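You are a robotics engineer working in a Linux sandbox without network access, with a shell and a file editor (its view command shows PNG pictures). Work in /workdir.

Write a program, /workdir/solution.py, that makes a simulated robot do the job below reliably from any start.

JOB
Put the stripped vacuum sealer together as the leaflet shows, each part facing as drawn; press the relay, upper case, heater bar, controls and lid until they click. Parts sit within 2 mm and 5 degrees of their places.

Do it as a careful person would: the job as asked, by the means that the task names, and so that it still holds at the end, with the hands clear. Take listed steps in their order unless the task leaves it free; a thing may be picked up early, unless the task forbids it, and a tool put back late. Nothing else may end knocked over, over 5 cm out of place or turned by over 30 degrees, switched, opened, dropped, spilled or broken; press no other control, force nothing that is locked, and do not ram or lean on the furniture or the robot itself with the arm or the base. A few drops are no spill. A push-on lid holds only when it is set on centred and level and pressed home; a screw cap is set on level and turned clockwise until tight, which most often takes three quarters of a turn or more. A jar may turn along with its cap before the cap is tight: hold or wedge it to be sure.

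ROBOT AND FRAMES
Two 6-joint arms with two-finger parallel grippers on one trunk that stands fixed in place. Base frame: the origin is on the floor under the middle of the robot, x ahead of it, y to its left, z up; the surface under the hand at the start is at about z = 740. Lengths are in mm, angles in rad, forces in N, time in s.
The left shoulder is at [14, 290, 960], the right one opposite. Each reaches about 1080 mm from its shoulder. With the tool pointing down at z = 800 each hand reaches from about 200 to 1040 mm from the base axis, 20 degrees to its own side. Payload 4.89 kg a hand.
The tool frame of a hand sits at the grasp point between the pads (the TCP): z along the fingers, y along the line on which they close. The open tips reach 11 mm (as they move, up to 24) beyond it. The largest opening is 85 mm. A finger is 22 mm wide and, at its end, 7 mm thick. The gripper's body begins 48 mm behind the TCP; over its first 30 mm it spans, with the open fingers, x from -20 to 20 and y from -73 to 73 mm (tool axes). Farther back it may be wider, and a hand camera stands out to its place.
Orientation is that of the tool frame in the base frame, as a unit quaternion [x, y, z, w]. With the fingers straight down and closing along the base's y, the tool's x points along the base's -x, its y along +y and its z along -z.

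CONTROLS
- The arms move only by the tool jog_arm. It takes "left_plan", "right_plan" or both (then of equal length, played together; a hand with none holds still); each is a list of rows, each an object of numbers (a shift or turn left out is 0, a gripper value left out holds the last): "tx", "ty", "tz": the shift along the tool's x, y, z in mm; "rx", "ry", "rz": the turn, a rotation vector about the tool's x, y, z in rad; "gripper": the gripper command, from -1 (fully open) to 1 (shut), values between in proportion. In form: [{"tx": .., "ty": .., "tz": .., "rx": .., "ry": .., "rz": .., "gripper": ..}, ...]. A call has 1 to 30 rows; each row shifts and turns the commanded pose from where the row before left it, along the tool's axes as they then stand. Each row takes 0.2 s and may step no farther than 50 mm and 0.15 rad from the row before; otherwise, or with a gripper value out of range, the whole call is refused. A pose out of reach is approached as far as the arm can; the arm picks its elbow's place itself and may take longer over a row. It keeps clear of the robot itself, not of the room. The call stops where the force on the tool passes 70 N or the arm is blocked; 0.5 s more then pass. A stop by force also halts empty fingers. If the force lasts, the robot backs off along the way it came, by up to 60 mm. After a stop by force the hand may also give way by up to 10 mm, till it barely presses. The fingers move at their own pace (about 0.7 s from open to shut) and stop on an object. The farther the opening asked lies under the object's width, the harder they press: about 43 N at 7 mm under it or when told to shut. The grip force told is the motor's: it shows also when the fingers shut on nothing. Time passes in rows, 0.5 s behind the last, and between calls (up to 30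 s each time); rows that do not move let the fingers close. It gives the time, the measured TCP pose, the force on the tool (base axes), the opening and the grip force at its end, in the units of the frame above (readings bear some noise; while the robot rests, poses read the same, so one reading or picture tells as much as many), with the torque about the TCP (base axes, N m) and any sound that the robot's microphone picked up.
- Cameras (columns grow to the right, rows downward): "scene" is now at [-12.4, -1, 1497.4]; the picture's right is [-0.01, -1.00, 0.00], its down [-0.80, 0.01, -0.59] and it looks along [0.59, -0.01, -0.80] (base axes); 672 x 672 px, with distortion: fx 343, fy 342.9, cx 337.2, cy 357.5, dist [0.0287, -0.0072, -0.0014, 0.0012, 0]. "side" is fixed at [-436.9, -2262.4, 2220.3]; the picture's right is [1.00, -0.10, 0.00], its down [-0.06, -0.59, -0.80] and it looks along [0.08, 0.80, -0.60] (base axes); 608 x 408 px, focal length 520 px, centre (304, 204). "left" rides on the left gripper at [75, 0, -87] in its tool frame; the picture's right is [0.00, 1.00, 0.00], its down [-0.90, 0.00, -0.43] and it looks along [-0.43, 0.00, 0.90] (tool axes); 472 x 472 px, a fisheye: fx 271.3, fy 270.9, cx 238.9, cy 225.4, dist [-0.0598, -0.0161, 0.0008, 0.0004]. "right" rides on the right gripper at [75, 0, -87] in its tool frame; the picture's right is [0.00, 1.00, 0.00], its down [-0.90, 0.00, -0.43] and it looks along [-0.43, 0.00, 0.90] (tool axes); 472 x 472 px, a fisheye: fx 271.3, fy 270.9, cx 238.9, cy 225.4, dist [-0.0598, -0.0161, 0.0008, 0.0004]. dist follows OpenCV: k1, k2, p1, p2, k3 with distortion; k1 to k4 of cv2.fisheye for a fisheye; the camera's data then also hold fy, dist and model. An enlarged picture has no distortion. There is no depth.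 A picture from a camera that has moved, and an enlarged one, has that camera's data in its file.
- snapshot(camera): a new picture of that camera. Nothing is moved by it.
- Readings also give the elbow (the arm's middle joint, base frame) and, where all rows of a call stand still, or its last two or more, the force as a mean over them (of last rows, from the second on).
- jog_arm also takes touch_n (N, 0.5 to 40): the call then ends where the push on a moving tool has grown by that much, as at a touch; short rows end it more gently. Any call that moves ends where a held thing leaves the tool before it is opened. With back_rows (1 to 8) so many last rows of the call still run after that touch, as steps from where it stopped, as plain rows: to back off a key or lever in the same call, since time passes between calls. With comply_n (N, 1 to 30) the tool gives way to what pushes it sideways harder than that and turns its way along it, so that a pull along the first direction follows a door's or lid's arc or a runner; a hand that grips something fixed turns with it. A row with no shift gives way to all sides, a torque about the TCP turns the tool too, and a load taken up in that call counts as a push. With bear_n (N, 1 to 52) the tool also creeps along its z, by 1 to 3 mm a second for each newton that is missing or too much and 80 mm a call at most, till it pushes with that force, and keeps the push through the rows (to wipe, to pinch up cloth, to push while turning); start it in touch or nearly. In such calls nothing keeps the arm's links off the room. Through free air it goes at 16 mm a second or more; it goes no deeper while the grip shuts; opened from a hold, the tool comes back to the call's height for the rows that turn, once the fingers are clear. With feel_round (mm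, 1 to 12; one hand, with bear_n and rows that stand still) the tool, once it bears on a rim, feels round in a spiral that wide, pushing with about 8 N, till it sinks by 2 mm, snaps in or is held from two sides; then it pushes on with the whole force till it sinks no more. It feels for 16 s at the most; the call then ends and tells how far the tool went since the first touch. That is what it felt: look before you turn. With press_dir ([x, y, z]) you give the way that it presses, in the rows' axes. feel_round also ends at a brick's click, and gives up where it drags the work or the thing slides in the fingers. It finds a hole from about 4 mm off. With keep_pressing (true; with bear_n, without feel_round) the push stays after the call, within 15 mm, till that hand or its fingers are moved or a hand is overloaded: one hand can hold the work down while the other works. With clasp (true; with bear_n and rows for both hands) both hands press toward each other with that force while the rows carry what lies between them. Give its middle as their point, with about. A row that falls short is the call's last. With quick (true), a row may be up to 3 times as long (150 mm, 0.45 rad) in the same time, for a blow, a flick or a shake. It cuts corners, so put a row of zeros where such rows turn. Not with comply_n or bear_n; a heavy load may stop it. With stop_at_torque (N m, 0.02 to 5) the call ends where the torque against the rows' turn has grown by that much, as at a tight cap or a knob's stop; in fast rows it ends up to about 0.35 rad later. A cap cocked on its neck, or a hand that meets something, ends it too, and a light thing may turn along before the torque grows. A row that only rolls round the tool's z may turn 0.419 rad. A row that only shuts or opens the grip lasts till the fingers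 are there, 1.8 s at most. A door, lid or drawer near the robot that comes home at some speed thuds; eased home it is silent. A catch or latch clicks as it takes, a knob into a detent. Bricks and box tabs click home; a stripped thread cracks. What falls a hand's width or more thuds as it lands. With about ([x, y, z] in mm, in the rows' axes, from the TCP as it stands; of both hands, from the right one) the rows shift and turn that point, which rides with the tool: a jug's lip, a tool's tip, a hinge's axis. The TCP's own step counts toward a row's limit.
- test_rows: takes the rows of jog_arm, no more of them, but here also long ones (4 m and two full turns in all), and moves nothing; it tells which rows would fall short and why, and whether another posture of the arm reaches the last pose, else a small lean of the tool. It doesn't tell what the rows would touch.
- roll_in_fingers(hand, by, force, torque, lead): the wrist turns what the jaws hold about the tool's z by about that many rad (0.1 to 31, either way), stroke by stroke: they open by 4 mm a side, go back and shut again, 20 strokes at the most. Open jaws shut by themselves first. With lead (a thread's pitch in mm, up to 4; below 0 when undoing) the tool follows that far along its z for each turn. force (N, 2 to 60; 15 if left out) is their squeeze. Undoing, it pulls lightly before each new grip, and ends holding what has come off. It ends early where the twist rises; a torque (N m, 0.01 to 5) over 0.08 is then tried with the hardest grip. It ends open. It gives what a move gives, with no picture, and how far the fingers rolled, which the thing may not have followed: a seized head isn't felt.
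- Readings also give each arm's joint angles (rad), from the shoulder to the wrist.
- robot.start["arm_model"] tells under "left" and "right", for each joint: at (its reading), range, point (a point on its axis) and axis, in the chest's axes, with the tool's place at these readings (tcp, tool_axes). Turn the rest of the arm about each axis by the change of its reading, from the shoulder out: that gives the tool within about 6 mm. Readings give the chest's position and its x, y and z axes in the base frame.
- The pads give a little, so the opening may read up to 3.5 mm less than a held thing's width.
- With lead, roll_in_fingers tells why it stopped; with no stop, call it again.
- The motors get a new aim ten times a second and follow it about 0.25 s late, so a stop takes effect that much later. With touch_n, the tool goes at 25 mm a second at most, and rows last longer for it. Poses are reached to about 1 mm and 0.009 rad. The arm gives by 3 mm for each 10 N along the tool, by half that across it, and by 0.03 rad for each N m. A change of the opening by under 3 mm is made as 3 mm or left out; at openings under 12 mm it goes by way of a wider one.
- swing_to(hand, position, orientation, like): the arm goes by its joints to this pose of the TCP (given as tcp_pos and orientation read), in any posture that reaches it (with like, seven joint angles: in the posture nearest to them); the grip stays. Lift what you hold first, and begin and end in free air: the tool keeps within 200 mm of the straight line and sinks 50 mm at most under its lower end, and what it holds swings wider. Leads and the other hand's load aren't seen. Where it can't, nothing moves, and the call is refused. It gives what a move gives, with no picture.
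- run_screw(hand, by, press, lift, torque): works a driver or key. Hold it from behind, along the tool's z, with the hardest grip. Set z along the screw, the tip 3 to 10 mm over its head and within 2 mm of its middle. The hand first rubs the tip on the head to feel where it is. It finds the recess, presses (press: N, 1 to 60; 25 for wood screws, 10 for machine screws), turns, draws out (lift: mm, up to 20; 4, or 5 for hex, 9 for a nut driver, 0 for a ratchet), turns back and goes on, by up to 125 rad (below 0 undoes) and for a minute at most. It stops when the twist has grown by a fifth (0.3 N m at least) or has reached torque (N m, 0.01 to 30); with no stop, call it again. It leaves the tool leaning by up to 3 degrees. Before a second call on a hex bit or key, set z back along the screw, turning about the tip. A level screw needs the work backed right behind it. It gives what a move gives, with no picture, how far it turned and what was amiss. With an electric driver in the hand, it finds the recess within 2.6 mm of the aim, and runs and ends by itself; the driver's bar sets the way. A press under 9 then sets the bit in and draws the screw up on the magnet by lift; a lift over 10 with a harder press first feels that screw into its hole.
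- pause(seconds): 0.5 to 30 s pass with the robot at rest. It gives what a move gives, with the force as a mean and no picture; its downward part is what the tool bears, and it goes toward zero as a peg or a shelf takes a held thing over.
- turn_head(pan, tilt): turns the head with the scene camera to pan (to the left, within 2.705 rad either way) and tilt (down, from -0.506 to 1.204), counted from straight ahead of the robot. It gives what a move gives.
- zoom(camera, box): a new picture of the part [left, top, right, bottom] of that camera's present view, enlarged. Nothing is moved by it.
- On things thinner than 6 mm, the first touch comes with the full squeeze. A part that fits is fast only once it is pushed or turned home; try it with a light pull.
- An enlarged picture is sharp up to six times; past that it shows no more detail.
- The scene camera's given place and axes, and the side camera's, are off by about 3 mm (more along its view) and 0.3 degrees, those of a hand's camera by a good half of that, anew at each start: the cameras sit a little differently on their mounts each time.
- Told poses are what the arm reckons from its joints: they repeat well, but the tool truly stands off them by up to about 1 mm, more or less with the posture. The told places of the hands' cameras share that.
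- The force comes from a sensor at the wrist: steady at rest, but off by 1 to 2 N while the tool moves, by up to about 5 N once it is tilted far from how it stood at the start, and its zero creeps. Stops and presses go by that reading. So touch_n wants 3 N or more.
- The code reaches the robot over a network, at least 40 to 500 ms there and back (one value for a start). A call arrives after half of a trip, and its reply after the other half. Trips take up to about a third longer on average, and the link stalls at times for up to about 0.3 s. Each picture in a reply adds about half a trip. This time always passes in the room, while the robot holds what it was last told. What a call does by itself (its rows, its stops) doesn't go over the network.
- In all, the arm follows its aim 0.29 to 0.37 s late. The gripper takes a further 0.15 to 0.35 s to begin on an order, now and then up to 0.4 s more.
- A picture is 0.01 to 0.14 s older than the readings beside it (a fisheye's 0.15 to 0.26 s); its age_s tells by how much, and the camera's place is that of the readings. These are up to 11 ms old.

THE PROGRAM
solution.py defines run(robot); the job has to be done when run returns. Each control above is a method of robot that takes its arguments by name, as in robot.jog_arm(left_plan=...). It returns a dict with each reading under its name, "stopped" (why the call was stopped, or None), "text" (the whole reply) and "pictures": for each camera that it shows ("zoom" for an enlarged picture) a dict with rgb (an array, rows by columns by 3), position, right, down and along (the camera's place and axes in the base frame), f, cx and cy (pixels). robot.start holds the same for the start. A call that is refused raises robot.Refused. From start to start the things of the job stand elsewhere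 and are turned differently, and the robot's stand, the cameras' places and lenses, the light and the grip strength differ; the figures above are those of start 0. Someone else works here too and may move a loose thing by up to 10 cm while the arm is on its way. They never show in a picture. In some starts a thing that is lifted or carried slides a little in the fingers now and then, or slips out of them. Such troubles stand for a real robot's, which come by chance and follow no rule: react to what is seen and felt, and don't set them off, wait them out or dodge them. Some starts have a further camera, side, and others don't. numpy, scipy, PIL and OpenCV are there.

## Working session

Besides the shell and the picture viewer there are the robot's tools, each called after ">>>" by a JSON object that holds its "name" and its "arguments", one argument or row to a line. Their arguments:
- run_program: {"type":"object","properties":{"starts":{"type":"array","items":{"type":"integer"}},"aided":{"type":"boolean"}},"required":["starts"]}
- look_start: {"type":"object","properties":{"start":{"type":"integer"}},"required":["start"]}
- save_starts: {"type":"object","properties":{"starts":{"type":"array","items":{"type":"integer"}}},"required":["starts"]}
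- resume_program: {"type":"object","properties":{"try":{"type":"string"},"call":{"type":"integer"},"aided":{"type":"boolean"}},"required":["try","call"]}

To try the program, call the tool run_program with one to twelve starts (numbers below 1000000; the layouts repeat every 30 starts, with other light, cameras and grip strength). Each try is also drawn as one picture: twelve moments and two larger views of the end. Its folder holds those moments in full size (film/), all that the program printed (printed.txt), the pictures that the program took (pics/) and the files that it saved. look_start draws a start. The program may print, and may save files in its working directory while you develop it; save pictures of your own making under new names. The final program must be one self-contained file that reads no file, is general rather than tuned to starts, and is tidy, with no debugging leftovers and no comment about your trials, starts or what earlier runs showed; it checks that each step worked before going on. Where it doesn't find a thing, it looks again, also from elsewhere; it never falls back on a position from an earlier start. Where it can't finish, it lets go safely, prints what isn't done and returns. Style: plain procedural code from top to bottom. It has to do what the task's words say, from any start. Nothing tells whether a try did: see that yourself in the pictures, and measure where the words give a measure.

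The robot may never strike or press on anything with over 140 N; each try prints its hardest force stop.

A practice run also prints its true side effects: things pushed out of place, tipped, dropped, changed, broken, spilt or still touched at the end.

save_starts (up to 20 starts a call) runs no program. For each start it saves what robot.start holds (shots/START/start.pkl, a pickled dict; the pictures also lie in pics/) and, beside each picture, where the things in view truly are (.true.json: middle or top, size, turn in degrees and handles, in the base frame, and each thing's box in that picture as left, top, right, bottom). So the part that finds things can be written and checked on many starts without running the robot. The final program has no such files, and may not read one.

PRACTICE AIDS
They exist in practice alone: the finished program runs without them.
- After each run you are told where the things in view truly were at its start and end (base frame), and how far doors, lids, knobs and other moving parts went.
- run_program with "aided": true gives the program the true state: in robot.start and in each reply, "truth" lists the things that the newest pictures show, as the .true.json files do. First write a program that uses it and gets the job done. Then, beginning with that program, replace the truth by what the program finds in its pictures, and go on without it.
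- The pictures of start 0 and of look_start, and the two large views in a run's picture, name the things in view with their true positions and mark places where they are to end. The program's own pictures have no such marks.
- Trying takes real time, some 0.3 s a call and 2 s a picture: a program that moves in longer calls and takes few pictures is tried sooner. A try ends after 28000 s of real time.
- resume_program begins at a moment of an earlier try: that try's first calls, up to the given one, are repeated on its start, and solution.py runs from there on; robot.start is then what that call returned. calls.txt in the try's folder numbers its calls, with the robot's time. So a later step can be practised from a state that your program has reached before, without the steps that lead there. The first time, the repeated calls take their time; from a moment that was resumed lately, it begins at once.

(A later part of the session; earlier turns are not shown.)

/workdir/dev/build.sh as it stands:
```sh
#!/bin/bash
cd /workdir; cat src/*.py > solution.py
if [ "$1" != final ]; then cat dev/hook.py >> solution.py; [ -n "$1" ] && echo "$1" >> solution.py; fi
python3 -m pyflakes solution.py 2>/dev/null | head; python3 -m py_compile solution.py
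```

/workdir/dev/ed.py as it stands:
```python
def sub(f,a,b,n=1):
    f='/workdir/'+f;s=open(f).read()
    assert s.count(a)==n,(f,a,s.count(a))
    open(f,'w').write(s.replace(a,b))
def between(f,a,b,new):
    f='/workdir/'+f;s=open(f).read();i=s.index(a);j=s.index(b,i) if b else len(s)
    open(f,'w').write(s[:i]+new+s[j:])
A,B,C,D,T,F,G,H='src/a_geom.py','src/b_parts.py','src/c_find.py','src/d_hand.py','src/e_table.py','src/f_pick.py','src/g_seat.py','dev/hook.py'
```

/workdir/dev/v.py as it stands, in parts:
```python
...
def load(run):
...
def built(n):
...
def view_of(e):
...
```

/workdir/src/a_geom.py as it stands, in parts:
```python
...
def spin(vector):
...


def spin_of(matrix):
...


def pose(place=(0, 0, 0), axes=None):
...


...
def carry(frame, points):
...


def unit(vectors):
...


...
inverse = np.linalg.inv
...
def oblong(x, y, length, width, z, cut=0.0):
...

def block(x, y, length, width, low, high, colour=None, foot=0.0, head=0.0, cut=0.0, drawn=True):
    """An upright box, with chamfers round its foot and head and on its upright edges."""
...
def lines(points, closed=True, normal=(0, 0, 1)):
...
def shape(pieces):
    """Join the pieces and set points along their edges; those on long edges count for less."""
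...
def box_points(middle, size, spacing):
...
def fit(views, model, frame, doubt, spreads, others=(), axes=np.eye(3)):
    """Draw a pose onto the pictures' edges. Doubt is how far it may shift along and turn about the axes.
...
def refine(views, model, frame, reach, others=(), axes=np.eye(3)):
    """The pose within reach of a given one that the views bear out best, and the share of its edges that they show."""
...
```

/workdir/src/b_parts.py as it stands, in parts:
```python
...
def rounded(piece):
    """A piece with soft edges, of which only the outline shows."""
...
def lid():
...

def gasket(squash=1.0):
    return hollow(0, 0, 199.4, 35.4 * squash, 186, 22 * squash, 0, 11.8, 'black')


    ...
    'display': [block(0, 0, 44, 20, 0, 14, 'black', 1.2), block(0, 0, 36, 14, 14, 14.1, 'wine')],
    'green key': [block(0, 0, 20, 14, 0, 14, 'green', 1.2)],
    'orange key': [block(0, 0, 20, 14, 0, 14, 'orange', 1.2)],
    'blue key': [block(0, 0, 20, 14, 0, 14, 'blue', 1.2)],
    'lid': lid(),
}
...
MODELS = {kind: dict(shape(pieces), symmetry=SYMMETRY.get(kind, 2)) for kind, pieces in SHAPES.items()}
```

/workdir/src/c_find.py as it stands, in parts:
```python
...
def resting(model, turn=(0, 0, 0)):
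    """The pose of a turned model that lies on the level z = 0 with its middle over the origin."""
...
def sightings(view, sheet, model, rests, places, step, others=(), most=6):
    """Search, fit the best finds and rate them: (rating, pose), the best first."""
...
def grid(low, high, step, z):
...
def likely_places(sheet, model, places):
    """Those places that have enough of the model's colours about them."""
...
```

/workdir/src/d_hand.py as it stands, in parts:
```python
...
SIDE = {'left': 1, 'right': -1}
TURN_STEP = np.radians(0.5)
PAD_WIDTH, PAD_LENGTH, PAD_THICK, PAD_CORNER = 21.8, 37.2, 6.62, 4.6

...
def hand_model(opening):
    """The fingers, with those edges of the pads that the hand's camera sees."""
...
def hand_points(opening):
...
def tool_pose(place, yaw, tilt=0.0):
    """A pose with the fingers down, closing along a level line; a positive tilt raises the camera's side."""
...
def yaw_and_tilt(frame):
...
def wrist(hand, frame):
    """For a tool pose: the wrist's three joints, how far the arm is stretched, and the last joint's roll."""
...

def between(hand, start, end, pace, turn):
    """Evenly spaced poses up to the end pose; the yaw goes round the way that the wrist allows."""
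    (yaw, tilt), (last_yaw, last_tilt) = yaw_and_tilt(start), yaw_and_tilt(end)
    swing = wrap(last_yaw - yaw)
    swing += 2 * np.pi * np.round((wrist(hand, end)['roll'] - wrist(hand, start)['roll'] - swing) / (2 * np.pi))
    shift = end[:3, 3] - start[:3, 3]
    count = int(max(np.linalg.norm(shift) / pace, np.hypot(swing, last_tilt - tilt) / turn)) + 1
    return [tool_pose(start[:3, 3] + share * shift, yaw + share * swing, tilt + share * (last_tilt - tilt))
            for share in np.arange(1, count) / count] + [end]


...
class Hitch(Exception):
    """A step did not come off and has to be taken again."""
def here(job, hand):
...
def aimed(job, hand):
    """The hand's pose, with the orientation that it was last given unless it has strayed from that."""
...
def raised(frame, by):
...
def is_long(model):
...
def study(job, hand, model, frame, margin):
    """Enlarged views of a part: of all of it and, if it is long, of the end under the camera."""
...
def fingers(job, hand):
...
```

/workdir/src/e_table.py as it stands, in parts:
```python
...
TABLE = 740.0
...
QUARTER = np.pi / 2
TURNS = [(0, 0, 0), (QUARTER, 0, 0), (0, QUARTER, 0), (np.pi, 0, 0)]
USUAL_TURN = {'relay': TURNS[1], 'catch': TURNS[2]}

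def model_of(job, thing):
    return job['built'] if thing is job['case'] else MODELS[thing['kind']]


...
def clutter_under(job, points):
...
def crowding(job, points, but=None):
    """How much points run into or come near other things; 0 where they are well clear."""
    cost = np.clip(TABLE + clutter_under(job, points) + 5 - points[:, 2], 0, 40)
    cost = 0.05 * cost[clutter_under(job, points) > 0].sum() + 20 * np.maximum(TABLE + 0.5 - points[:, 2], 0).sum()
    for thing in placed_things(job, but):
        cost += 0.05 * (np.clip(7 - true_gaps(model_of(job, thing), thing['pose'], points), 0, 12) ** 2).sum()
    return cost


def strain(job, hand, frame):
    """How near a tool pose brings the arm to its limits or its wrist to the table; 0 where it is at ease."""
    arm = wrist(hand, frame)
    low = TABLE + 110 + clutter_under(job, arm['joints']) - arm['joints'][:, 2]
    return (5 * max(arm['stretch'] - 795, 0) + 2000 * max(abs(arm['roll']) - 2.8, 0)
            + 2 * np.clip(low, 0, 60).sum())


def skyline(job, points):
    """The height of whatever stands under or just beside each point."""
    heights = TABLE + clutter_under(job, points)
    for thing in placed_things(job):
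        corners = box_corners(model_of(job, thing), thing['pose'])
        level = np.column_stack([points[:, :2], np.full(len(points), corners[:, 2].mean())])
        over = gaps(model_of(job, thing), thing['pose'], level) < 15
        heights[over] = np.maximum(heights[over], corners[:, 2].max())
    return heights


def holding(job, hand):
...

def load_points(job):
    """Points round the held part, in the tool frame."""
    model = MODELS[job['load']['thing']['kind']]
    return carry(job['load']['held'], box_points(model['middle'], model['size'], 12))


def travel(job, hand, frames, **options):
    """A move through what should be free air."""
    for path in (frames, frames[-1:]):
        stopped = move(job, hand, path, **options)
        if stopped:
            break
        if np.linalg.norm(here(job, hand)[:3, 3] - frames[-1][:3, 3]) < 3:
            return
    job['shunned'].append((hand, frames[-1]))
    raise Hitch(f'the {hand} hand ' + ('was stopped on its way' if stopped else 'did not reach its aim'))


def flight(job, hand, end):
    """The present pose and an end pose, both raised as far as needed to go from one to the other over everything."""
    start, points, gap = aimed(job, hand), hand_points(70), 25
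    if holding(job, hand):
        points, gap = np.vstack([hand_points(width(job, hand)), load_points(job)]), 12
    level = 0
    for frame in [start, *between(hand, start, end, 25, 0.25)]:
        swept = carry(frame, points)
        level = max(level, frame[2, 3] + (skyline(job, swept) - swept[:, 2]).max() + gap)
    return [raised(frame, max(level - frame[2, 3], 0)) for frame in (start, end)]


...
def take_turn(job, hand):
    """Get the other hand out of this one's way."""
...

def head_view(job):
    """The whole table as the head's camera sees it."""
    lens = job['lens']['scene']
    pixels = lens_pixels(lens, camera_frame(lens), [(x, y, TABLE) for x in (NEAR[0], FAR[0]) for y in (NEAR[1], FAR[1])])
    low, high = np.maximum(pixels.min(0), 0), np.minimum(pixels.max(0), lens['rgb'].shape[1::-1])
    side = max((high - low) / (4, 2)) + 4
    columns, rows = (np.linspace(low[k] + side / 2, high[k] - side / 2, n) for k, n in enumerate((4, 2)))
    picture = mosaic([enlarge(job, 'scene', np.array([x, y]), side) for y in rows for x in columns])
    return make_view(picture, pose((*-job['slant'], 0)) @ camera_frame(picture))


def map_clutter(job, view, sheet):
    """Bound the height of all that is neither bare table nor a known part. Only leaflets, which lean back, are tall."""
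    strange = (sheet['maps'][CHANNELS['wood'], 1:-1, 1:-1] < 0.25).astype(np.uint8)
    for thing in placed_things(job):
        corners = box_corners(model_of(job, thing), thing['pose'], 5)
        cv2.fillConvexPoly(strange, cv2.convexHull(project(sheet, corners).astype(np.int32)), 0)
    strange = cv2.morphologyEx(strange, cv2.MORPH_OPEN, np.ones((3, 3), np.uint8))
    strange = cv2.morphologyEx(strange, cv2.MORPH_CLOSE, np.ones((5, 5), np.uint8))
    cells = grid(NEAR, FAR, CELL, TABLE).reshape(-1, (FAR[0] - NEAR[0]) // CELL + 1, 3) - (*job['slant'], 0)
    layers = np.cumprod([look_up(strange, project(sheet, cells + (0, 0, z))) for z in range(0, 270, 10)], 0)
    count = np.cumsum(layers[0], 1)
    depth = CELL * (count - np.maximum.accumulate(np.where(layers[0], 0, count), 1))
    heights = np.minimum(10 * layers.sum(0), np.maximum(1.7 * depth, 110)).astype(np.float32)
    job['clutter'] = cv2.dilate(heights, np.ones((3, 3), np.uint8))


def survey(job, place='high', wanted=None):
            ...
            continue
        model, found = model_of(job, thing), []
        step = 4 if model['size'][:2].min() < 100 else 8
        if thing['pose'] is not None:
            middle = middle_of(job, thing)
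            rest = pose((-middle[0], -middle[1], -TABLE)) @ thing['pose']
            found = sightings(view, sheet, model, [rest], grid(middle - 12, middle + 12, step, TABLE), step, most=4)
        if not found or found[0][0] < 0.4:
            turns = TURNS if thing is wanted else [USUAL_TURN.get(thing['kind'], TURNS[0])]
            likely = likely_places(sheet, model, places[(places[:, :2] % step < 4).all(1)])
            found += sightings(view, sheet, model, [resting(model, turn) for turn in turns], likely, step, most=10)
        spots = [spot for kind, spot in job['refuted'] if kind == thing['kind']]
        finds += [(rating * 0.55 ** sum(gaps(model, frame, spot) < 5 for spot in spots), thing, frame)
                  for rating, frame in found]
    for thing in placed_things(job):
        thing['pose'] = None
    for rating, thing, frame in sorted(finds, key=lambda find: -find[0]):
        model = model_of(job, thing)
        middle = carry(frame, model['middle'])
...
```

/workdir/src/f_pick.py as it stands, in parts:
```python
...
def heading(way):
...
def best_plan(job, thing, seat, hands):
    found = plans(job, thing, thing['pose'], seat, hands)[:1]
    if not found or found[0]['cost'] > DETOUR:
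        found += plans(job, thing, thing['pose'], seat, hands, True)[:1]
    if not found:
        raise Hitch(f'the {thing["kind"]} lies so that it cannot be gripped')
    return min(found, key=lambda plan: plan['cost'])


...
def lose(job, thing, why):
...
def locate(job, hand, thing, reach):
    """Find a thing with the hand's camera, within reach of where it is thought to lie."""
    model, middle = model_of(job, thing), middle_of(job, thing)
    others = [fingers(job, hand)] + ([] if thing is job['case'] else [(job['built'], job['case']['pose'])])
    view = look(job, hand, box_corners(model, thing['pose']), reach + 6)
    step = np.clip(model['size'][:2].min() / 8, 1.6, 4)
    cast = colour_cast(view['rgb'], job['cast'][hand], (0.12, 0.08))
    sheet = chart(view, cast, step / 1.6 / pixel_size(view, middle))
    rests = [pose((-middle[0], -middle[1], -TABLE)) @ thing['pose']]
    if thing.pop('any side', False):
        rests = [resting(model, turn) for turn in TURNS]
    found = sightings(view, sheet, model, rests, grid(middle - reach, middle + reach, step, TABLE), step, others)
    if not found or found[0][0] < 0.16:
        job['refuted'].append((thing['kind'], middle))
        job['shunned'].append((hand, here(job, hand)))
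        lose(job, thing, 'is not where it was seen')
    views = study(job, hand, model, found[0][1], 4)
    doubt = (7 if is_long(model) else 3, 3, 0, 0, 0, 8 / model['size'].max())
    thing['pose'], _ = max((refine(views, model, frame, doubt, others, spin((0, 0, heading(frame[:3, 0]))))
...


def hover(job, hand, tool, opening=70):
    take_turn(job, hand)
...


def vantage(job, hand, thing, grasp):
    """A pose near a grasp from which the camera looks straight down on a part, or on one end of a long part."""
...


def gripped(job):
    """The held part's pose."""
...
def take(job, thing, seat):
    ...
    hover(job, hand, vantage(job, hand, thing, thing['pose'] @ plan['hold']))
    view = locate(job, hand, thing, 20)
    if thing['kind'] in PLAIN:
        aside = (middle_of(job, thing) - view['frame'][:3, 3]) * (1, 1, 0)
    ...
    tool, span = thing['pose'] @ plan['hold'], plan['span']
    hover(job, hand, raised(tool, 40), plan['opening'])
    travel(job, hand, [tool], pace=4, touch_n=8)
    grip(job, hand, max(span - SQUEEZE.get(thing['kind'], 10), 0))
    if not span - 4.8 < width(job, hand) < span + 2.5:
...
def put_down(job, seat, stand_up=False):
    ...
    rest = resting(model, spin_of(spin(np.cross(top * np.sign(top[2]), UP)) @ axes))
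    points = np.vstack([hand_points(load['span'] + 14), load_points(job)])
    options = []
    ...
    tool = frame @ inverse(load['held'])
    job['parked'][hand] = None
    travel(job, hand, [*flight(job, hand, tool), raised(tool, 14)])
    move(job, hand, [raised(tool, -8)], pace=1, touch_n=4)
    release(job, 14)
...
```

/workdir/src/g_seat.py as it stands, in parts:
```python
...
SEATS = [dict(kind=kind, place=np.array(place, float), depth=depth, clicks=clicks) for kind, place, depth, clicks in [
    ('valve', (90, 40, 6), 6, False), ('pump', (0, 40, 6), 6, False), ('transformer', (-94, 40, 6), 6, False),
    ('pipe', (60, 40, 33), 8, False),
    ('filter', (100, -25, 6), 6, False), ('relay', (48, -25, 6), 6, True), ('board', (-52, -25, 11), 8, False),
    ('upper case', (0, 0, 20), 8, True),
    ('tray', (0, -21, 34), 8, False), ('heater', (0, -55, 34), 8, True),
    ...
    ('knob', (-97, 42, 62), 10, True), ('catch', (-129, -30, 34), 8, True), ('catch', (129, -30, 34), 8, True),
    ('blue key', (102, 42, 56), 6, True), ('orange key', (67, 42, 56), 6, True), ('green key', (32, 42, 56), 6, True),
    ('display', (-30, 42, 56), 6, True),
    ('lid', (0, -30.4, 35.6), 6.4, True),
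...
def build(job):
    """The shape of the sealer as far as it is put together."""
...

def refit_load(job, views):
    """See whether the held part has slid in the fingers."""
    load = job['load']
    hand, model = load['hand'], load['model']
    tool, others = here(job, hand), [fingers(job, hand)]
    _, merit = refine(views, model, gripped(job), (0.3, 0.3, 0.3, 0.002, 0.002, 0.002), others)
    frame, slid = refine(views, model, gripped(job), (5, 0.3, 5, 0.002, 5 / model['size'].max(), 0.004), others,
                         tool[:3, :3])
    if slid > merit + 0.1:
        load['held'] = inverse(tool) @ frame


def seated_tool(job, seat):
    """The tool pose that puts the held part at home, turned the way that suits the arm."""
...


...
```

View /workdir/pics/m.png

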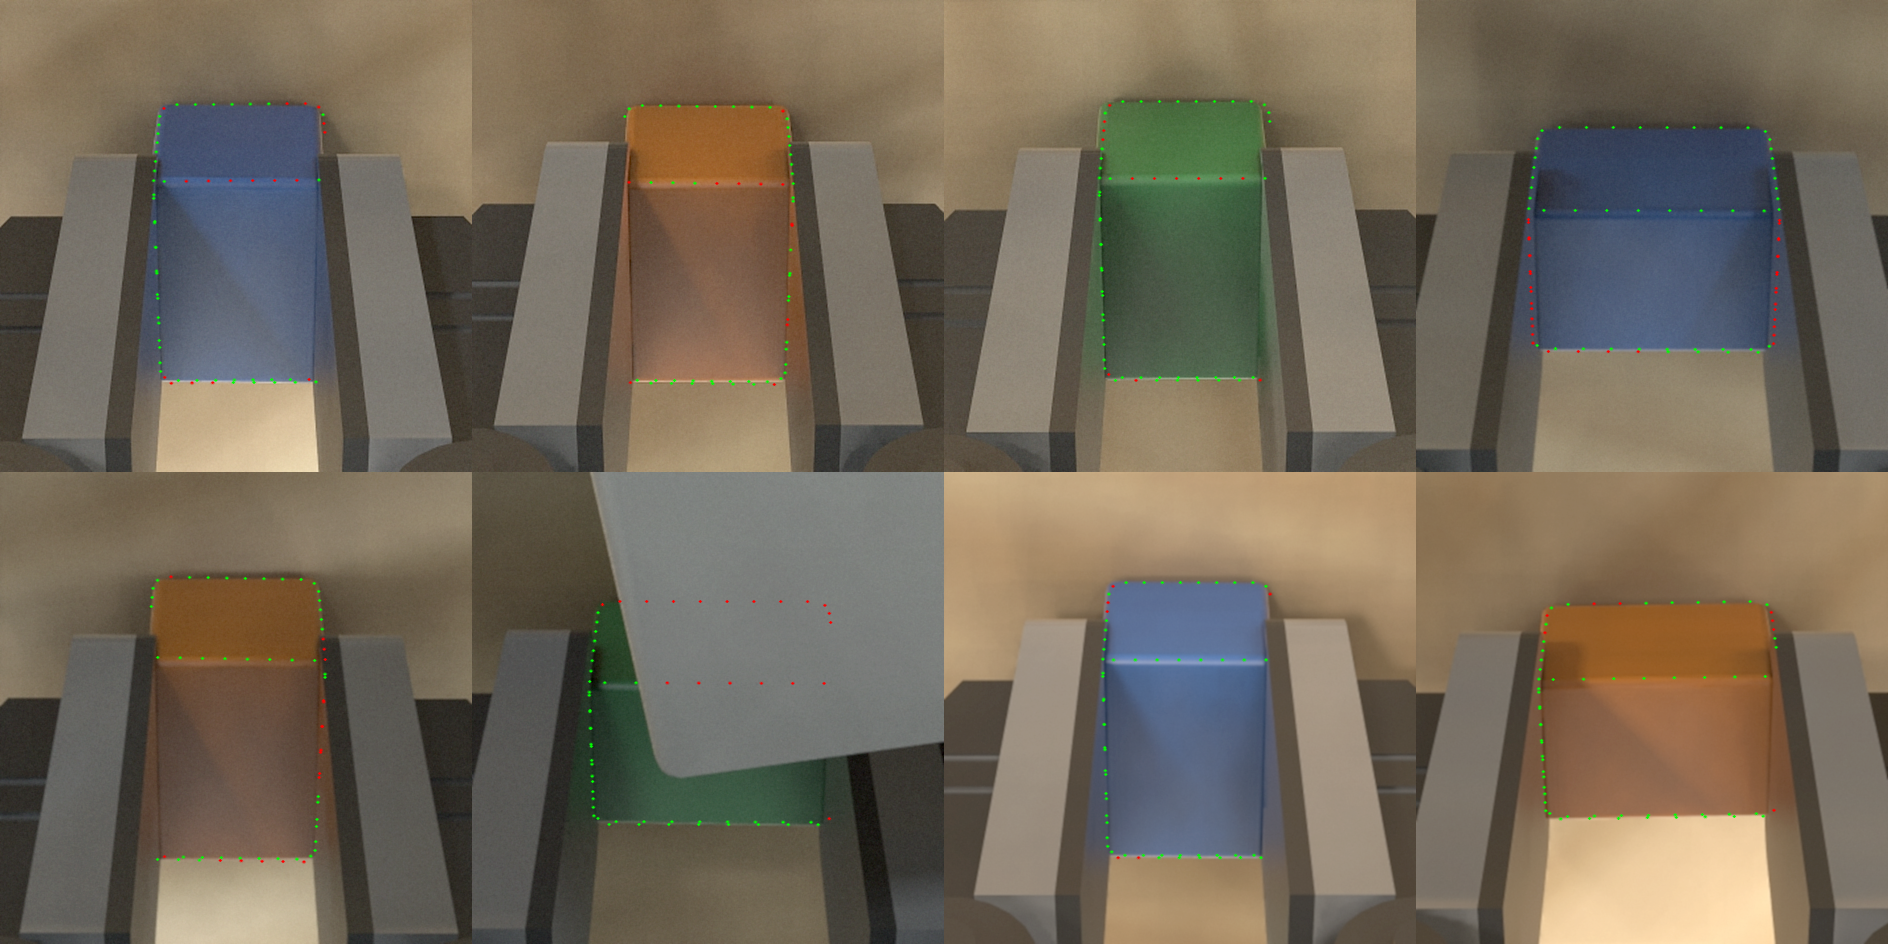

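```bash
cd /workdir/dev; cat > e6.py <<'E'
from ed import *
sub(B,'def gasket(squash','''def key(colour):
    return [rounded(block(0, 0, 20, 14, 0, 14, colour, 1.2, 0.5, 0.6)), lines(oblong(0, 0, 19.6, 13.6, 13.8))]


def gasket(squash''')
between(B,"    'green key':","    'lid': lid()","    'green key': key('green'),\n    'orange key': key('orange'),\n    'blue key': key('blue'),\n")
sub(G,"""    ('blue key', (102, 42, 56), 6, True), ('orange key', (67, 42, 56), 6, True), ('green key', (32, 42, 56), 6, True),
    ('display', (-30, 42, 56), 6, True),""","""    ('blue key', (102, 42, 57), 5, True), ('orange key', (67, 42, 57), 5, True), ('green key', (32, 42, 57), 5, True),
    ('display', (-30, 42, 56.5), 5.5, True),""")
E
python3 e6.py
cat > m10.py <<'E'
from v import *
import collections
def ends(views,model,frame,others):
    return fit(views,dict(model,weight=model['weight']*(np.abs(model['ways'][:,0])<.5)+1e-6),frame,[1e-4]*6,(.3,),others)[1]
R=collections.defaultdict(list)
for s in range(4):
    V=load('014_start%d'%s)['views']
    for i,e in enumerate(V):
        who,k=e['tag'].split(':')
        if who in('locate','take') and e['fits'] and not(i and V[i-1]['tag']==e['tag'] and V[i-1]['fits'] and V[i-1]['call']==e['call']-1):
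            x=max(e['fits'],key=lambda x:x[3]);nm=x[0];M=built(e['done']) if nm=='built' else MODELS[nm]
            vs=[view_of(q) for q in V[i:i+1+is_long(M)]];o=[(hand_model(e['width']),e['tool'])]
            ax=spin((0,0,heading(x[2][:3,0])))
            f,m=refine(vs,M,x[2],(3,.8,0,0,0,.012),o,ax)
            bad=[]
            if M['size'][0]>60:
                for d in(-45,-25,25,45):
                    g,mm=refine(vs,M,x[2]@pose((d,0,0)),(7,3,0,0,0,.03) if who=='locate' else (3,.8,0,0,0,.012),o,ax);bad.append((mm,ends(vs,M,g,o)))
            R[who,nm].append('%.0f/%.0f'%(100*m,100*ends(vs,M,f,o))+('(%.0f/%.0f)'%tuple(100*np.max(bad,0)) if bad else ''))
for k in sorted(R): print(*k,*R[k])
E
time python3 m10.py
```

```text
locate blue key 63/89 62/89 69/94 61/91
locate board 81/79(28/35) 77/72(24/26) 78/76(29/30) 80/75(21/22)
locate built 58/55(31/30) 56/53(36/31) 62/59(35/32) 60/57(36/34) 78/77(45/35) 57/55(35/31) 67/63(35/31)
locate catch 70/82 71/83 64/76 66/84 67/78 70/81 63/80 54/79 60/79 53/83 54/65 69/80 62/71 43/80 54/68 60/74 68/78 46/79
locate display 90/94 89/95 80/90
locate filter 98/99 98/99 98/100 98/100 99/100
locate gasket 79/79(65/47) 76/77(66/50) 79/82(64/53)
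locate green key 66/90 64/91 66/88 65/91
locate heater 97/97(71/48) 43/64(39/59) 57/40(91/84) 58/25(98/99) 82/66(74/47) 89/75(71/48) 91/89(74/52)
locate knob 80/97 75/98 67/91
locate lid 80/76(48/43) 82/78(53/49) 71/68(41/36)
locate orange key 61/88 65/90 58/86 57/89
locate pipe 78/77(37/45) 84/83(27/36) 77/76(29/32) 82/83(32/41)
locate pump 68/70(51/55) 66/69(41/45) 67/72(42/46) 63/65(58/63)
locate relay 91/98 90/98 96/98 91/98 95/97 94/99 94/99 93/99 93/98
locate transformer 56/82 57/74 59/75 60/80
locate tray 84/80(68/47) 81/81(69/54) 68/52(67/48)
locate upper case 80/81(38/28) 77/78(38/27) 70/69(34/25)
locate valve 95/98 94/98 94/98 91/97
take blue key 77/90 72/88 74/97
take board 72/75(28/33) 60/63(24/28) 80/85(30/35) 61/63(25/30)
take catch 57/80 66/81 69/86 52/74 68/85 52/72 59/79 60/83 62/72 63/86 62/81 63/77 72/88 67/88 72/91
take display 63/90 54/69 49/62
take filter 58/78 50/80 62/83 59/81
take gasket 58/72(38/31) 60/79(49/49) 59/79(43/36)
take green key 65/87 58/76 74/85
take heater 59/30(93/96) 83/84(62/26) 90/95(64/47) 89/95(62/44)
take knob 61/79 57/79 42/76
take lid 76/77(37/34) 76/77(37/36) 70/74(38/35)
take orange key 76/91 75/92 66/81
take pipe 68/82(38/42) 62/77(39/45) 63/78(37/42) 65/76(36/43)
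take pump 66/74(30/40) 57/65(27/37) 64/73(29/39) 52/53(34/36)
take relay 71/89 66/71 74/85 60/62 77/91 73/70 74/81 70/83
take transformer 58/79 49/72 49/68 50/68
take tray 71/70(54/32) 71/69(61/41) 66/62(54/37)
take upper case 69/76(35/26) 73/74(34/21) 58/52(34/29)
take valve 56/81 59/75 58/85 62/77
real	1m33.923s
user	1m29.473s
sys	0m4.134s
```

```bash
cd /workdir/dev; cat > m11.py <<'E'
from v import *
import collections
R=collections.defaultdict(list)
def free(vs,M,f,e):
    o=[(hand_model(e['width']),e['tool'])]
    return refine(vs,M,f,(5,.3,5,.002,5/M['size'].max(),.004),o,e['tool'][:3,:3])
def tight(vs,M,f,e):
    return refine(vs,M,f,(.3,.3,.3,.002,.002,.002),[(hand_model(e['width']),e['tool'])])
def d(M,a,b):
    x=carry(b,M['middle'])-carry(a,M['middle']);return '%.1f,%.1f,%.1f°'%(x[0],x[2],np.degrees(spin_of(b@inverse(a))[1]))
for s in range(3):
    V=load('014_start%d'%s)['views'];last=None
    for i,e in enumerate(V):
        who,k=e['tag'].split(':')
        if not e['fits'] or (i and V[i-1]['tag']==e['tag'] and V[i-1]['call']==e['call']-1): continue
        if who not in('take','line_up'): continue
        M=MODELS[k] if k!='gasket' else shape(gasket(e['width']/36));vs=[view_of(q) for q in V[i:i+1+is_long(M)]];T=e['tool'];I=inverse(T)
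        if who=='take':
            f=e['fits'][0][2].copy()
            if k=='lid': f[2,3]=740
            f,m=refine(vs,M,f,(3,.8,0,0,0,.012),[(hand_model(e['width']),T)],spin((0,0,yaw_and_tilt(T)[0])))
            g,m2=free(vs,M,f,e);last=(I@f,I@g,m,m2)
        elif last:
            h,g0,m,m2=last;last=None
            _,t1=tight(vs,M,T@h,e);_,t2=tight(vs,M,T@g0,e);g,m3=free(vs,M,T@h,e)
            R[k].append('  take %.0f>%.0f %-16s | up %.0f %.0f>%.0f %-16s diff %s'%(100*m,100*m2,d(M,h,g0),100*t1,100*t2,100*m3,d(M,h,I@g),d(M,g0,I@g)))
for k in R: print(k);print('\n'.join(R[k]))
E
time python3 m11.py
```

```text
valve
  take 56>56 0.1,-0.0,0.8°    | up 57 53>63 -2.1,3.7,2.5°    diff -2.2,3.8,1.8°
  take 58>63 -0.5,0.8,1.2°    | up 56 60>61 -0.4,0.7,1.6°    diff 0.1,-0.1,0.3°
  take 59>61 -0.1,0.1,1.3°    | up 64 64>65 0.1,-0.2,-0.2°   diff 0.2,-0.3,-1.5°
pump
  take 66>69 -0.5,0.5,-0.4°   | up 66 68>68 -0.5,0.5,-0.5°   diff -0.0,-0.0,-0.0°
  take 57>66 0.5,-0.7,-0.3°   | up 62 66>66 0.5,-0.8,-0.4°   diff 0.0,-0.1,-0.1°
  take 64>67 -0.2,0.1,-0.4°   | up 67 69>69 0.1,-0.3,-0.5°   diff 0.3,-0.4,-0.1°
transformer
  take 58>60 0.0,-0.2,0.6°    | up 60 61>60 0.1,-0.3,0.6°    diff 0.1,-0.1,-0.1°
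  take 49>52 0.2,-0.5,-1.4°   | up 53 52>54 0.4,-1.0,-1.0°   diff 0.2,-0.5,0.4°
  take 49>57 0.1,0.1,-1.2°    | up 59 60>60 0.0,0.2,-0.8°    diff -0.0,0.1,0.4°
pipe
  take 68>68 0.0,-0.0,0.1°    | up 71 70>71 0.3,-0.8,-0.2°   diff 0.2,-0.8,-0.4°
  take 63>68 0.2,-0.6,-0.2°   | up 67 71>72 0.5,-1.0,0.2°    diff 0.2,-0.3,0.4°
  take 64>66 0.1,-0.2,0.3°    | up 62 64>67 0.4,-0.7,0.5°    diff 0.2,-0.5,0.2°
filter
  take 58>72 -0.6,0.8,1.7°    | up 65 66>70 0.1,-0.2,-0.5°   diff 0.7,-1.0,-2.2°
  take 50>59 -0.1,0.1,-0.7°   | up 53 58>60 -0.7,1.0,1.3°    diff -0.6,0.8,2.1°
  take 62>68 -0.0,-0.0,-0.6°  | up 61 62>67 0.2,-0.5,-0.4°   diff 0.3,-0.5,0.2°
relay
  take 63>71 -1.4,2.0,1.1°    | up 55 69>71 -1.2,1.6,0.9°    diff 0.2,-0.4,-0.2°
  take 60>68 -0.4,0.6,-0.3°   | up 62 64>72 -0.5,0.4,0.9°    diff -0.0,-0.1,1.2°
  take 73>79 1.0,-1.1,1.1°    | up 60 58>75 0.4,-0.7,-0.7°   diff -0.6,0.4,-1.7°
board
  take 72>80 0.2,-0.4,-0.4°   | up 83 84>84 0.1,-0.1,-0.5°   diff -0.2,0.3,-0.1°
  take 60>71 0.3,-0.6,-0.4°   | up 73 75>75 0.3,-0.6,-0.5°   diff 0.1,0.0,-0.1°
  take 80>81 0.1,-0.2,-0.0°   | up 71 71>72 -0.1,0.0,-0.3°   diff -0.2,0.2,-0.3°
upper case
  take 69>81 0.3,0.7,-0.3°    | up 84 85>84 0.2,0.6,-0.3°    diff -0.0,-0.1,0.0°
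  take 73>77 0.1,-0.3,-0.3°   | up 77 78>77 0.2,-0.3,-0.4°   diff 0.0,0.0,-0.1°
  take 58>73 0.9,2.3,0.2°     | up 66 72>72 0.9,2.3,0.2°     diff 0.1,-0.0,-0.0°
tray
  take 71>74 0.3,2.0,-1.1°    | up 77 80>81 0.1,2.5,-0.4°    diff -0.1,0.5,0.6°
  take 71>78 0.8,4.3,-2.2°    | up 69 69>80 -0.5,1.4,0.2°    diff -1.4,-2.8,2.4°
  take 66>73 0.4,2.3,-1.4°    | up 71 79>79 0.3,3.6,-0.2°    diff -0.1,1.3,1.2°
heater
  take 59>61 -4.8,1.0,0.0°    | up 64 73>88 -1.8,2.9,-0.8°   diff 2.9,1.9,-0.9°
  take 83>83 0.7,2.2,-0.7°    | up 88 91>90 0.7,2.2,-0.8°    diff 0.0,0.1,-0.1°
  take 90>91 0.1,0.3,-0.2°    | up 85 85>88 -0.4,-3.0,-0.8°  diff -0.5,-3.2,-0.7°
  take 89>90 0.4,0.7,-0.7°    | up 87 88>88 0.3,0.4,-0.7°    diff -0.1,-0.3,-0.0°
gasket
  take 74>76 0.0,-0.3,-0.4°   | up 79 79>80 0.1,0.3,0.2°     diff 0.0,0.6,0.5°
  take 78>78 0.0,0.1,-0.0°    | up 79 79>80 -0.0,0.4,0.2°    diff -0.0,0.4,0.3°
  take 73>76 -0.0,1.2,1.2°    | up 73 77>77 -0.0,1.3,1.2°    diff 0.0,0.1,0.0°
knob
  take 61>70 -1.2,1.5,-1.2°   | up 55 60>63 0.2,-0.2,0.8°    diff 1.4,-1.6,2.1°
  take 58>65 1.9,-2.1,-4.2°   | up 53 60>61 1.9,-2.1,-4.5°   diff -0.0,-0.1,-0.2°
  take 43>56 -0.9,1.1,1.8°    | up 49 48>56 1.2,-1.2,-5.8°   diff 2.1,-2.3,-7.6°
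catch
  take 66>70 -0.8,1.3,0.6°    | up 52 62>61 -1.0,1.5,0.8°    diff -0.2,0.2,0.2°
  take 68>69 -1.0,1.4,1.1°    | up 54 57>59 -0.7,1.1,0.7°    diff 0.3,-0.3,-0.4°
  take 59>68 -0.9,1.2,0.1°    | up 55 63>62 -1.0,1.4,0.5°    diff -0.1,0.1,0.4°
  take 63>68 1.7,-2.0,1.1°    | up 61 55>60 0.1,-0.0,-0.3°   diff -1.6,2.0,-1.3°
  take 63>66 -0.3,0.5,0.2°    | up 63 66>68 -0.2,0.4,0.6°    diff 0.1,-0.1,0.3°
  take 72>80 -0.5,0.8,-0.1°   | up 67 67>69 -0.5,0.6,0.4°    diff 0.0,-0.1,0.6°
blue key
  take 77>84 -0.1,0.1,-2.2°   | up 73 69>76 -0.1,0.1,1.6°    diff -0.0,-0.1,3.8°
  take 45>68 -0.8,1.0,2.9°    | up 45 52>69 -1.3,1.6,1.5°    diff -0.5,0.6,-1.3°
  take 78>82 0.1,-0.2,-0.4°   | up 81 83>88 0.2,-0.5,1.6°    diff 0.1,-0.3,2.0°
orange key
  take 76>81 -0.1,0.1,-1.9°   | up 80 76>84 -0.0,0.0,-0.4°   diff 0.1,-0.1,1.5°
  take 75>78 -0.3,0.5,-0.1°   | up 64 61>72 0.4,-0.9,2.1°    diff 0.8,-1.4,2.2°
  take 66>69 -1.0,1.4,3.1°    | up 65 64>66 -1.4,2.1,2.5°    diff -0.5,0.7,-0.6°
green key
  take 65>76 1.3,-1.7,2.5°    | up 69 63>75 0.2,-0.2,-0.5°   diff -1.1,1.4,-3.1°
  take 55>61 1.4,-1.7,3.6°    | up 76 75>73 -0.1,0.1,-0.3°   diff -1.5,1.8,-3.9°
  take 76>76 -0.2,0.4,2.0°    | up 63 60>70 -1.4,1.8,1.6°    diff -1.1,1.5,-0.5°
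display
  take 63>75 -0.6,0.9,-0.8°   | up 64 69>69 -0.8,1.1,-1.0°   diff -0.2,0.2,-0.3°
  take 54>54 -0.0,0.2,0.3°    | up 61 65>66 0.0,0.2,0.9°     diff 0.0,-0.0,0.6°
  take 49>67 -1.2,1.8,-0.3°   | up 59 57>64 -1.0,1.4,0.6°    diff 0.2,-0.4,0.9°
lid
  take 83>84 0.1,-0.3,-0.3°   | up 75 74>75 -0.2,-0.9,-0.4°  diff -0.3,-0.6,-0.0°
  take 84>84 0.0,-0.3,-0.3°   | up 79 79>79 -0.3,-0.5,-0.0°  diff -0.3,-0.2,0.2°
  take 79>79 -0.0,0.1,0.1°    | up 68 68>71 -0.2,-0.1,0.7°   diff -0.1,-0.2,0.6°
real	0m18.684s
user	0m18.259s
sys	0m0.461s
```

```bash
cd /workdir/dev; cat > e6.py <<'E'
from ed import *
# wrist as balls
sub(D,'''def between(hand, start''','''def wrist_points(hand, frame):
    return (wrist(hand, frame)['joints'][:, None] + 75 * BALL).reshape(-1, 3)


def between(hand, start''')
sub(D,"PAD_WIDTH, PAD_LENGTH","BALL = unit(box_points(np.zeros(3), np.ones(3), 0.9))\nPAD_WIDTH, PAD_LENGTH")
sub(T,"cost = 0.05 * cost[clutter_under","cost = 0.4 * cost[clutter_under")
between(T,"    arm = wrist(hand, frame)\n","def skyline",'''    arm, points = wrist(hand, frame), wrist_points(hand, frame)
    low = (TABLE + 30 + clutter_under(job, points) - points[:, 2]).max()
    near_trunk = 250 - np.linalg.norm(arm['joints'][:, :2], axis=1).min()
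    return (5 * max(arm['stretch'] - 795, 190 - arm['stretch'], near_trunk, 0) + 4 * max(low, 0)
            + 2000 * max(abs(arm['roll']) - 2.8, 0))


''')
sub(T,"np.maximum(1.7 * depth, 110)","np.maximum(1.7 * depth, 140)")
between(T,"def load_points(job):","def travel",'''def bulk(job, hand, opening):
    """Points round the hand and what it holds, in the tool frame."""
    if not holding(job, hand):
        return hand_points(opening)
    model = job['load']['model']
    return np.vstack([hand_points(job['load']['span'] + 14),
                      carry(job['load']['held'], box_points(model['middle'], model['size'], 12))])


''')
between(T,"    start, points, gap = aimed(job, hand)","    return [raised(frame, max(level",'''    start, points, gap = aimed(job, hand), bulk(job, hand, 70), 12 if holding(job, hand) else 25
    level = 0
    for frame in [start, *between(hand, start, end, 25, 0.25)]:
        swept = np.vstack([carry(frame, points), wrist_points(hand, frame)])
        level = max(level, frame[2, 3] + (skyline(job, swept) - swept[:, 2]).max() + gap)
''')
sub(T,'''def head_view(job):''','''def hover(job, hand, tool, opening=70, slow=0):
    """Go over everything to a pose. The last part, where something may be in the way, is felt."""
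    take_turn(job, hand)
    points = carry(tool, bulk(job, hand, opening))
    slow = max((TABLE + np.maximum(clutter_under(job, points), 40) + 8 - points[:, 2]).max(), slow)
    above = raised(tool, slow)
    travel(job, hand, [*flight(job, hand, above), above], opening=opening, settle=True)
    if slow > 0:
        travel(job, hand, [tool], pace=4, settle=True, touch_n=8)


def head_view(job):''')
between(F,"def hover(job","def vantage","")
sub(F,'''    hover(job, hand, raised(tool, 40), plan['opening'])
    travel(job, hand, [tool], pace=4, touch_n=8)
''','''    hover(job, hand, tool, plan['opening'], 40)
''')
sub(F,"points = np.vstack([hand_points(load['span'] + 14), load_points(job)])","points = bulk(job, hand, None)")
sub(F,'''    job['parked'][hand] = None
    travel(job, hand, [*flight(job, hand, tool), raised(tool, 14)])
''','''    hover(job, hand, raised(tool, 14), None)
''')
# sides
between(T,"TURNS = [","def model_of",'''USUAL_TURN = {'relay': (QUARTER, 0, 0), 'catch': (0, QUARTER, 0)}


def sides(model):
    """The ways in which a part may come to rest after a fall; the broad ones land as they were carried."""
    if is_long(model) and model['size'][1] > 30:
        return [resting(model)]
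    turns = [(0, 0, 0), (QUARTER, 0, 0), (2 * QUARTER, 0, 0)] + [(-QUARTER, 0, 0)] * (model['symmetry'] == 1)
    return [resting(model, turn) for turn in turns + [(0, QUARTER, 0)] * bool(model['size'][0] < 50)]


''')
sub(T,"""            turns = TURNS if thing is wanted else [USUAL_TURN.get(thing['kind'], TURNS[0])]
""","""            rests = sides(model) if thing is wanted else [resting(model, USUAL_TURN.get(thing['kind'], (0, 0, 0)))]
""")
sub(T,"[resting(model, turn) for turn in turns], likely","rests, likely")
sub(F,"rests = [resting(model, turn) for turn in TURNS]","rests = sides(model)")
sub(F,'''raise Hitch(f'the {thing["kind"]} lies so that it cannot be gripped')''',"lose(job, thing, 'lies so that it cannot be gripped')")
sub(F,"""    views = study(job, hand, model, found[0][1], 4)
""","""    if np.abs(carry(found[0][1], model['middle']) - middle)[:2].max() > 30:
        thing['pose'] = found[0][1]
        raise Hitch(f'the {thing["kind"]} has been moved')
    views = study(job, hand, model, found[0][1], 4)
""")
sub(F,"""    found = sightings(view, sheet, model, rests, grid(middle - reach, middle + reach, step, TABLE), step, others)
""","""    places = grid(middle - reach, middle + reach, step, TABLE)
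    if reach > 30:
        places = likely_places(sheet, model, places)
    found = sightings(view, sheet, model, rests, places, step, others)
""")
sub(F,"    view = locate(job, hand, thing, 20)\n","    view = locate(job, hand, thing, 20 if MODELS[thing['kind']]['size'][0] < 60 else 45)\n")
between(G,"def refit_load","def seated_tool",'''def refit_load(job, views):
    """See whether the held part has slid in the fingers; the freer a slide is, the better it has to fit."""
    load = job['load']
    tool, pitch = here(job, load['hand']), 5 / load['model']['size'].max()
    fits = [refine(views, load['model'], gripped(job), (x, 0.3, z, 0.002, turn, 0.003), [fingers(job, load['hand'])],
                   tool[:3, :3]) for x, z, turn in ((0.3, 0.3, 0.002), (0.3, 8, pitch), (6, 8, pitch))]
    best = np.argmax(np.array([merit for _, merit in fits]) - (0, 0.12, 0.22))
    if best:
        load['held'] = inverse(tool) @ fits[best][0]


''')
E
python3 e6.py; cat > p1.py <<'E'
from v import *
def job_at(run,call):
    S=load(run)['states'];j=pickle.loads(S[call]);j['done']=SEATS[:len(j['done'])];build(j);j['shunned']=[];return j
if __name__=='__main__':
  for run,hand,P,yaw,tilt in (('014_start0','right',(736,-427,812),51,-33),('014_start1','right',(687,-319,764),19.6,53.3),('014_start2','right',(478,-354,823),14.5,44.8),('014_start3','right',(478,-354,823),14.5,44.8)):
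    j=job_at(run,18);Tl=tool_pose(P,np.radians(yaw),np.radians(tilt))
    print(run,'crowd %.0f strain %.0f'%(crowding(j,carry(Tl,hand_points(38))),strain(j,hand,Tl)))
    o=[]
    for seat,th in zip(SEATS,list(j['loose'])):
        p=best_plan(j,th,seat,SIDE);o.append('%s %s%s%.0f'%(th['kind'],p['hand'][0],p['purpose'][0],p['cost']))
        j['loose']=j['loose'][1:]
    print('  ',', '.join(o))
E
time python3 p1.py
```

```text
014_start0 crowd 10 strain 0
   valve rs1, pump rs3, transformer rs1, pipe rs1, filter rs1, relay rt0, board rs3, upper case rs3, tray ls41, heater ls3, gasket ls3, knob rs0, catch rt2, catch rt2, blue key rs1, orange key rs1, green key rs2, display rs2, lid ls5
014_start1 crowd 12 strain 516
   valve rs1, pump rs3, transformer rs5, pipe rs3, filter rs0, relay rt1, board rf75, upper case rs6, tray ls4, heater ls38, gasket ls3, knob rs4, catch rt2, catch rt0, blue key rs1, orange key rs2, green key rs2, display rs3, lid ls3
014_start2 crowd 0 strain 0
   valve rs5, pump rs6, transformer ls4, pipe ls6, filter rs3, relay rt1, board rs7, upper case ls3, tray ls2, heater ls2, gasket ls2, knob ls3, catch rf40, catch lt11, blue key ls5, orange key rs5, green key rs5, display ls3, lid ls1
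014_start3 crowd 0 strain 0
   valve ls14, pump rs2, transformer rs3, pipe rs2, filter rs1, relay rt1, board rs44, upper case rs3, tray ls5, heater ls5, gasket ls5, knob rs3, catch rt0, catch rt0, blue key rs1, orange key ls16, green key rs1, display rf45, lid ls5
real	0m3.227s
user	0m3.048s
sys	0m0.168s
```

```bash
cd /workdir; dev/build.sh
```

```text
(no output)
```

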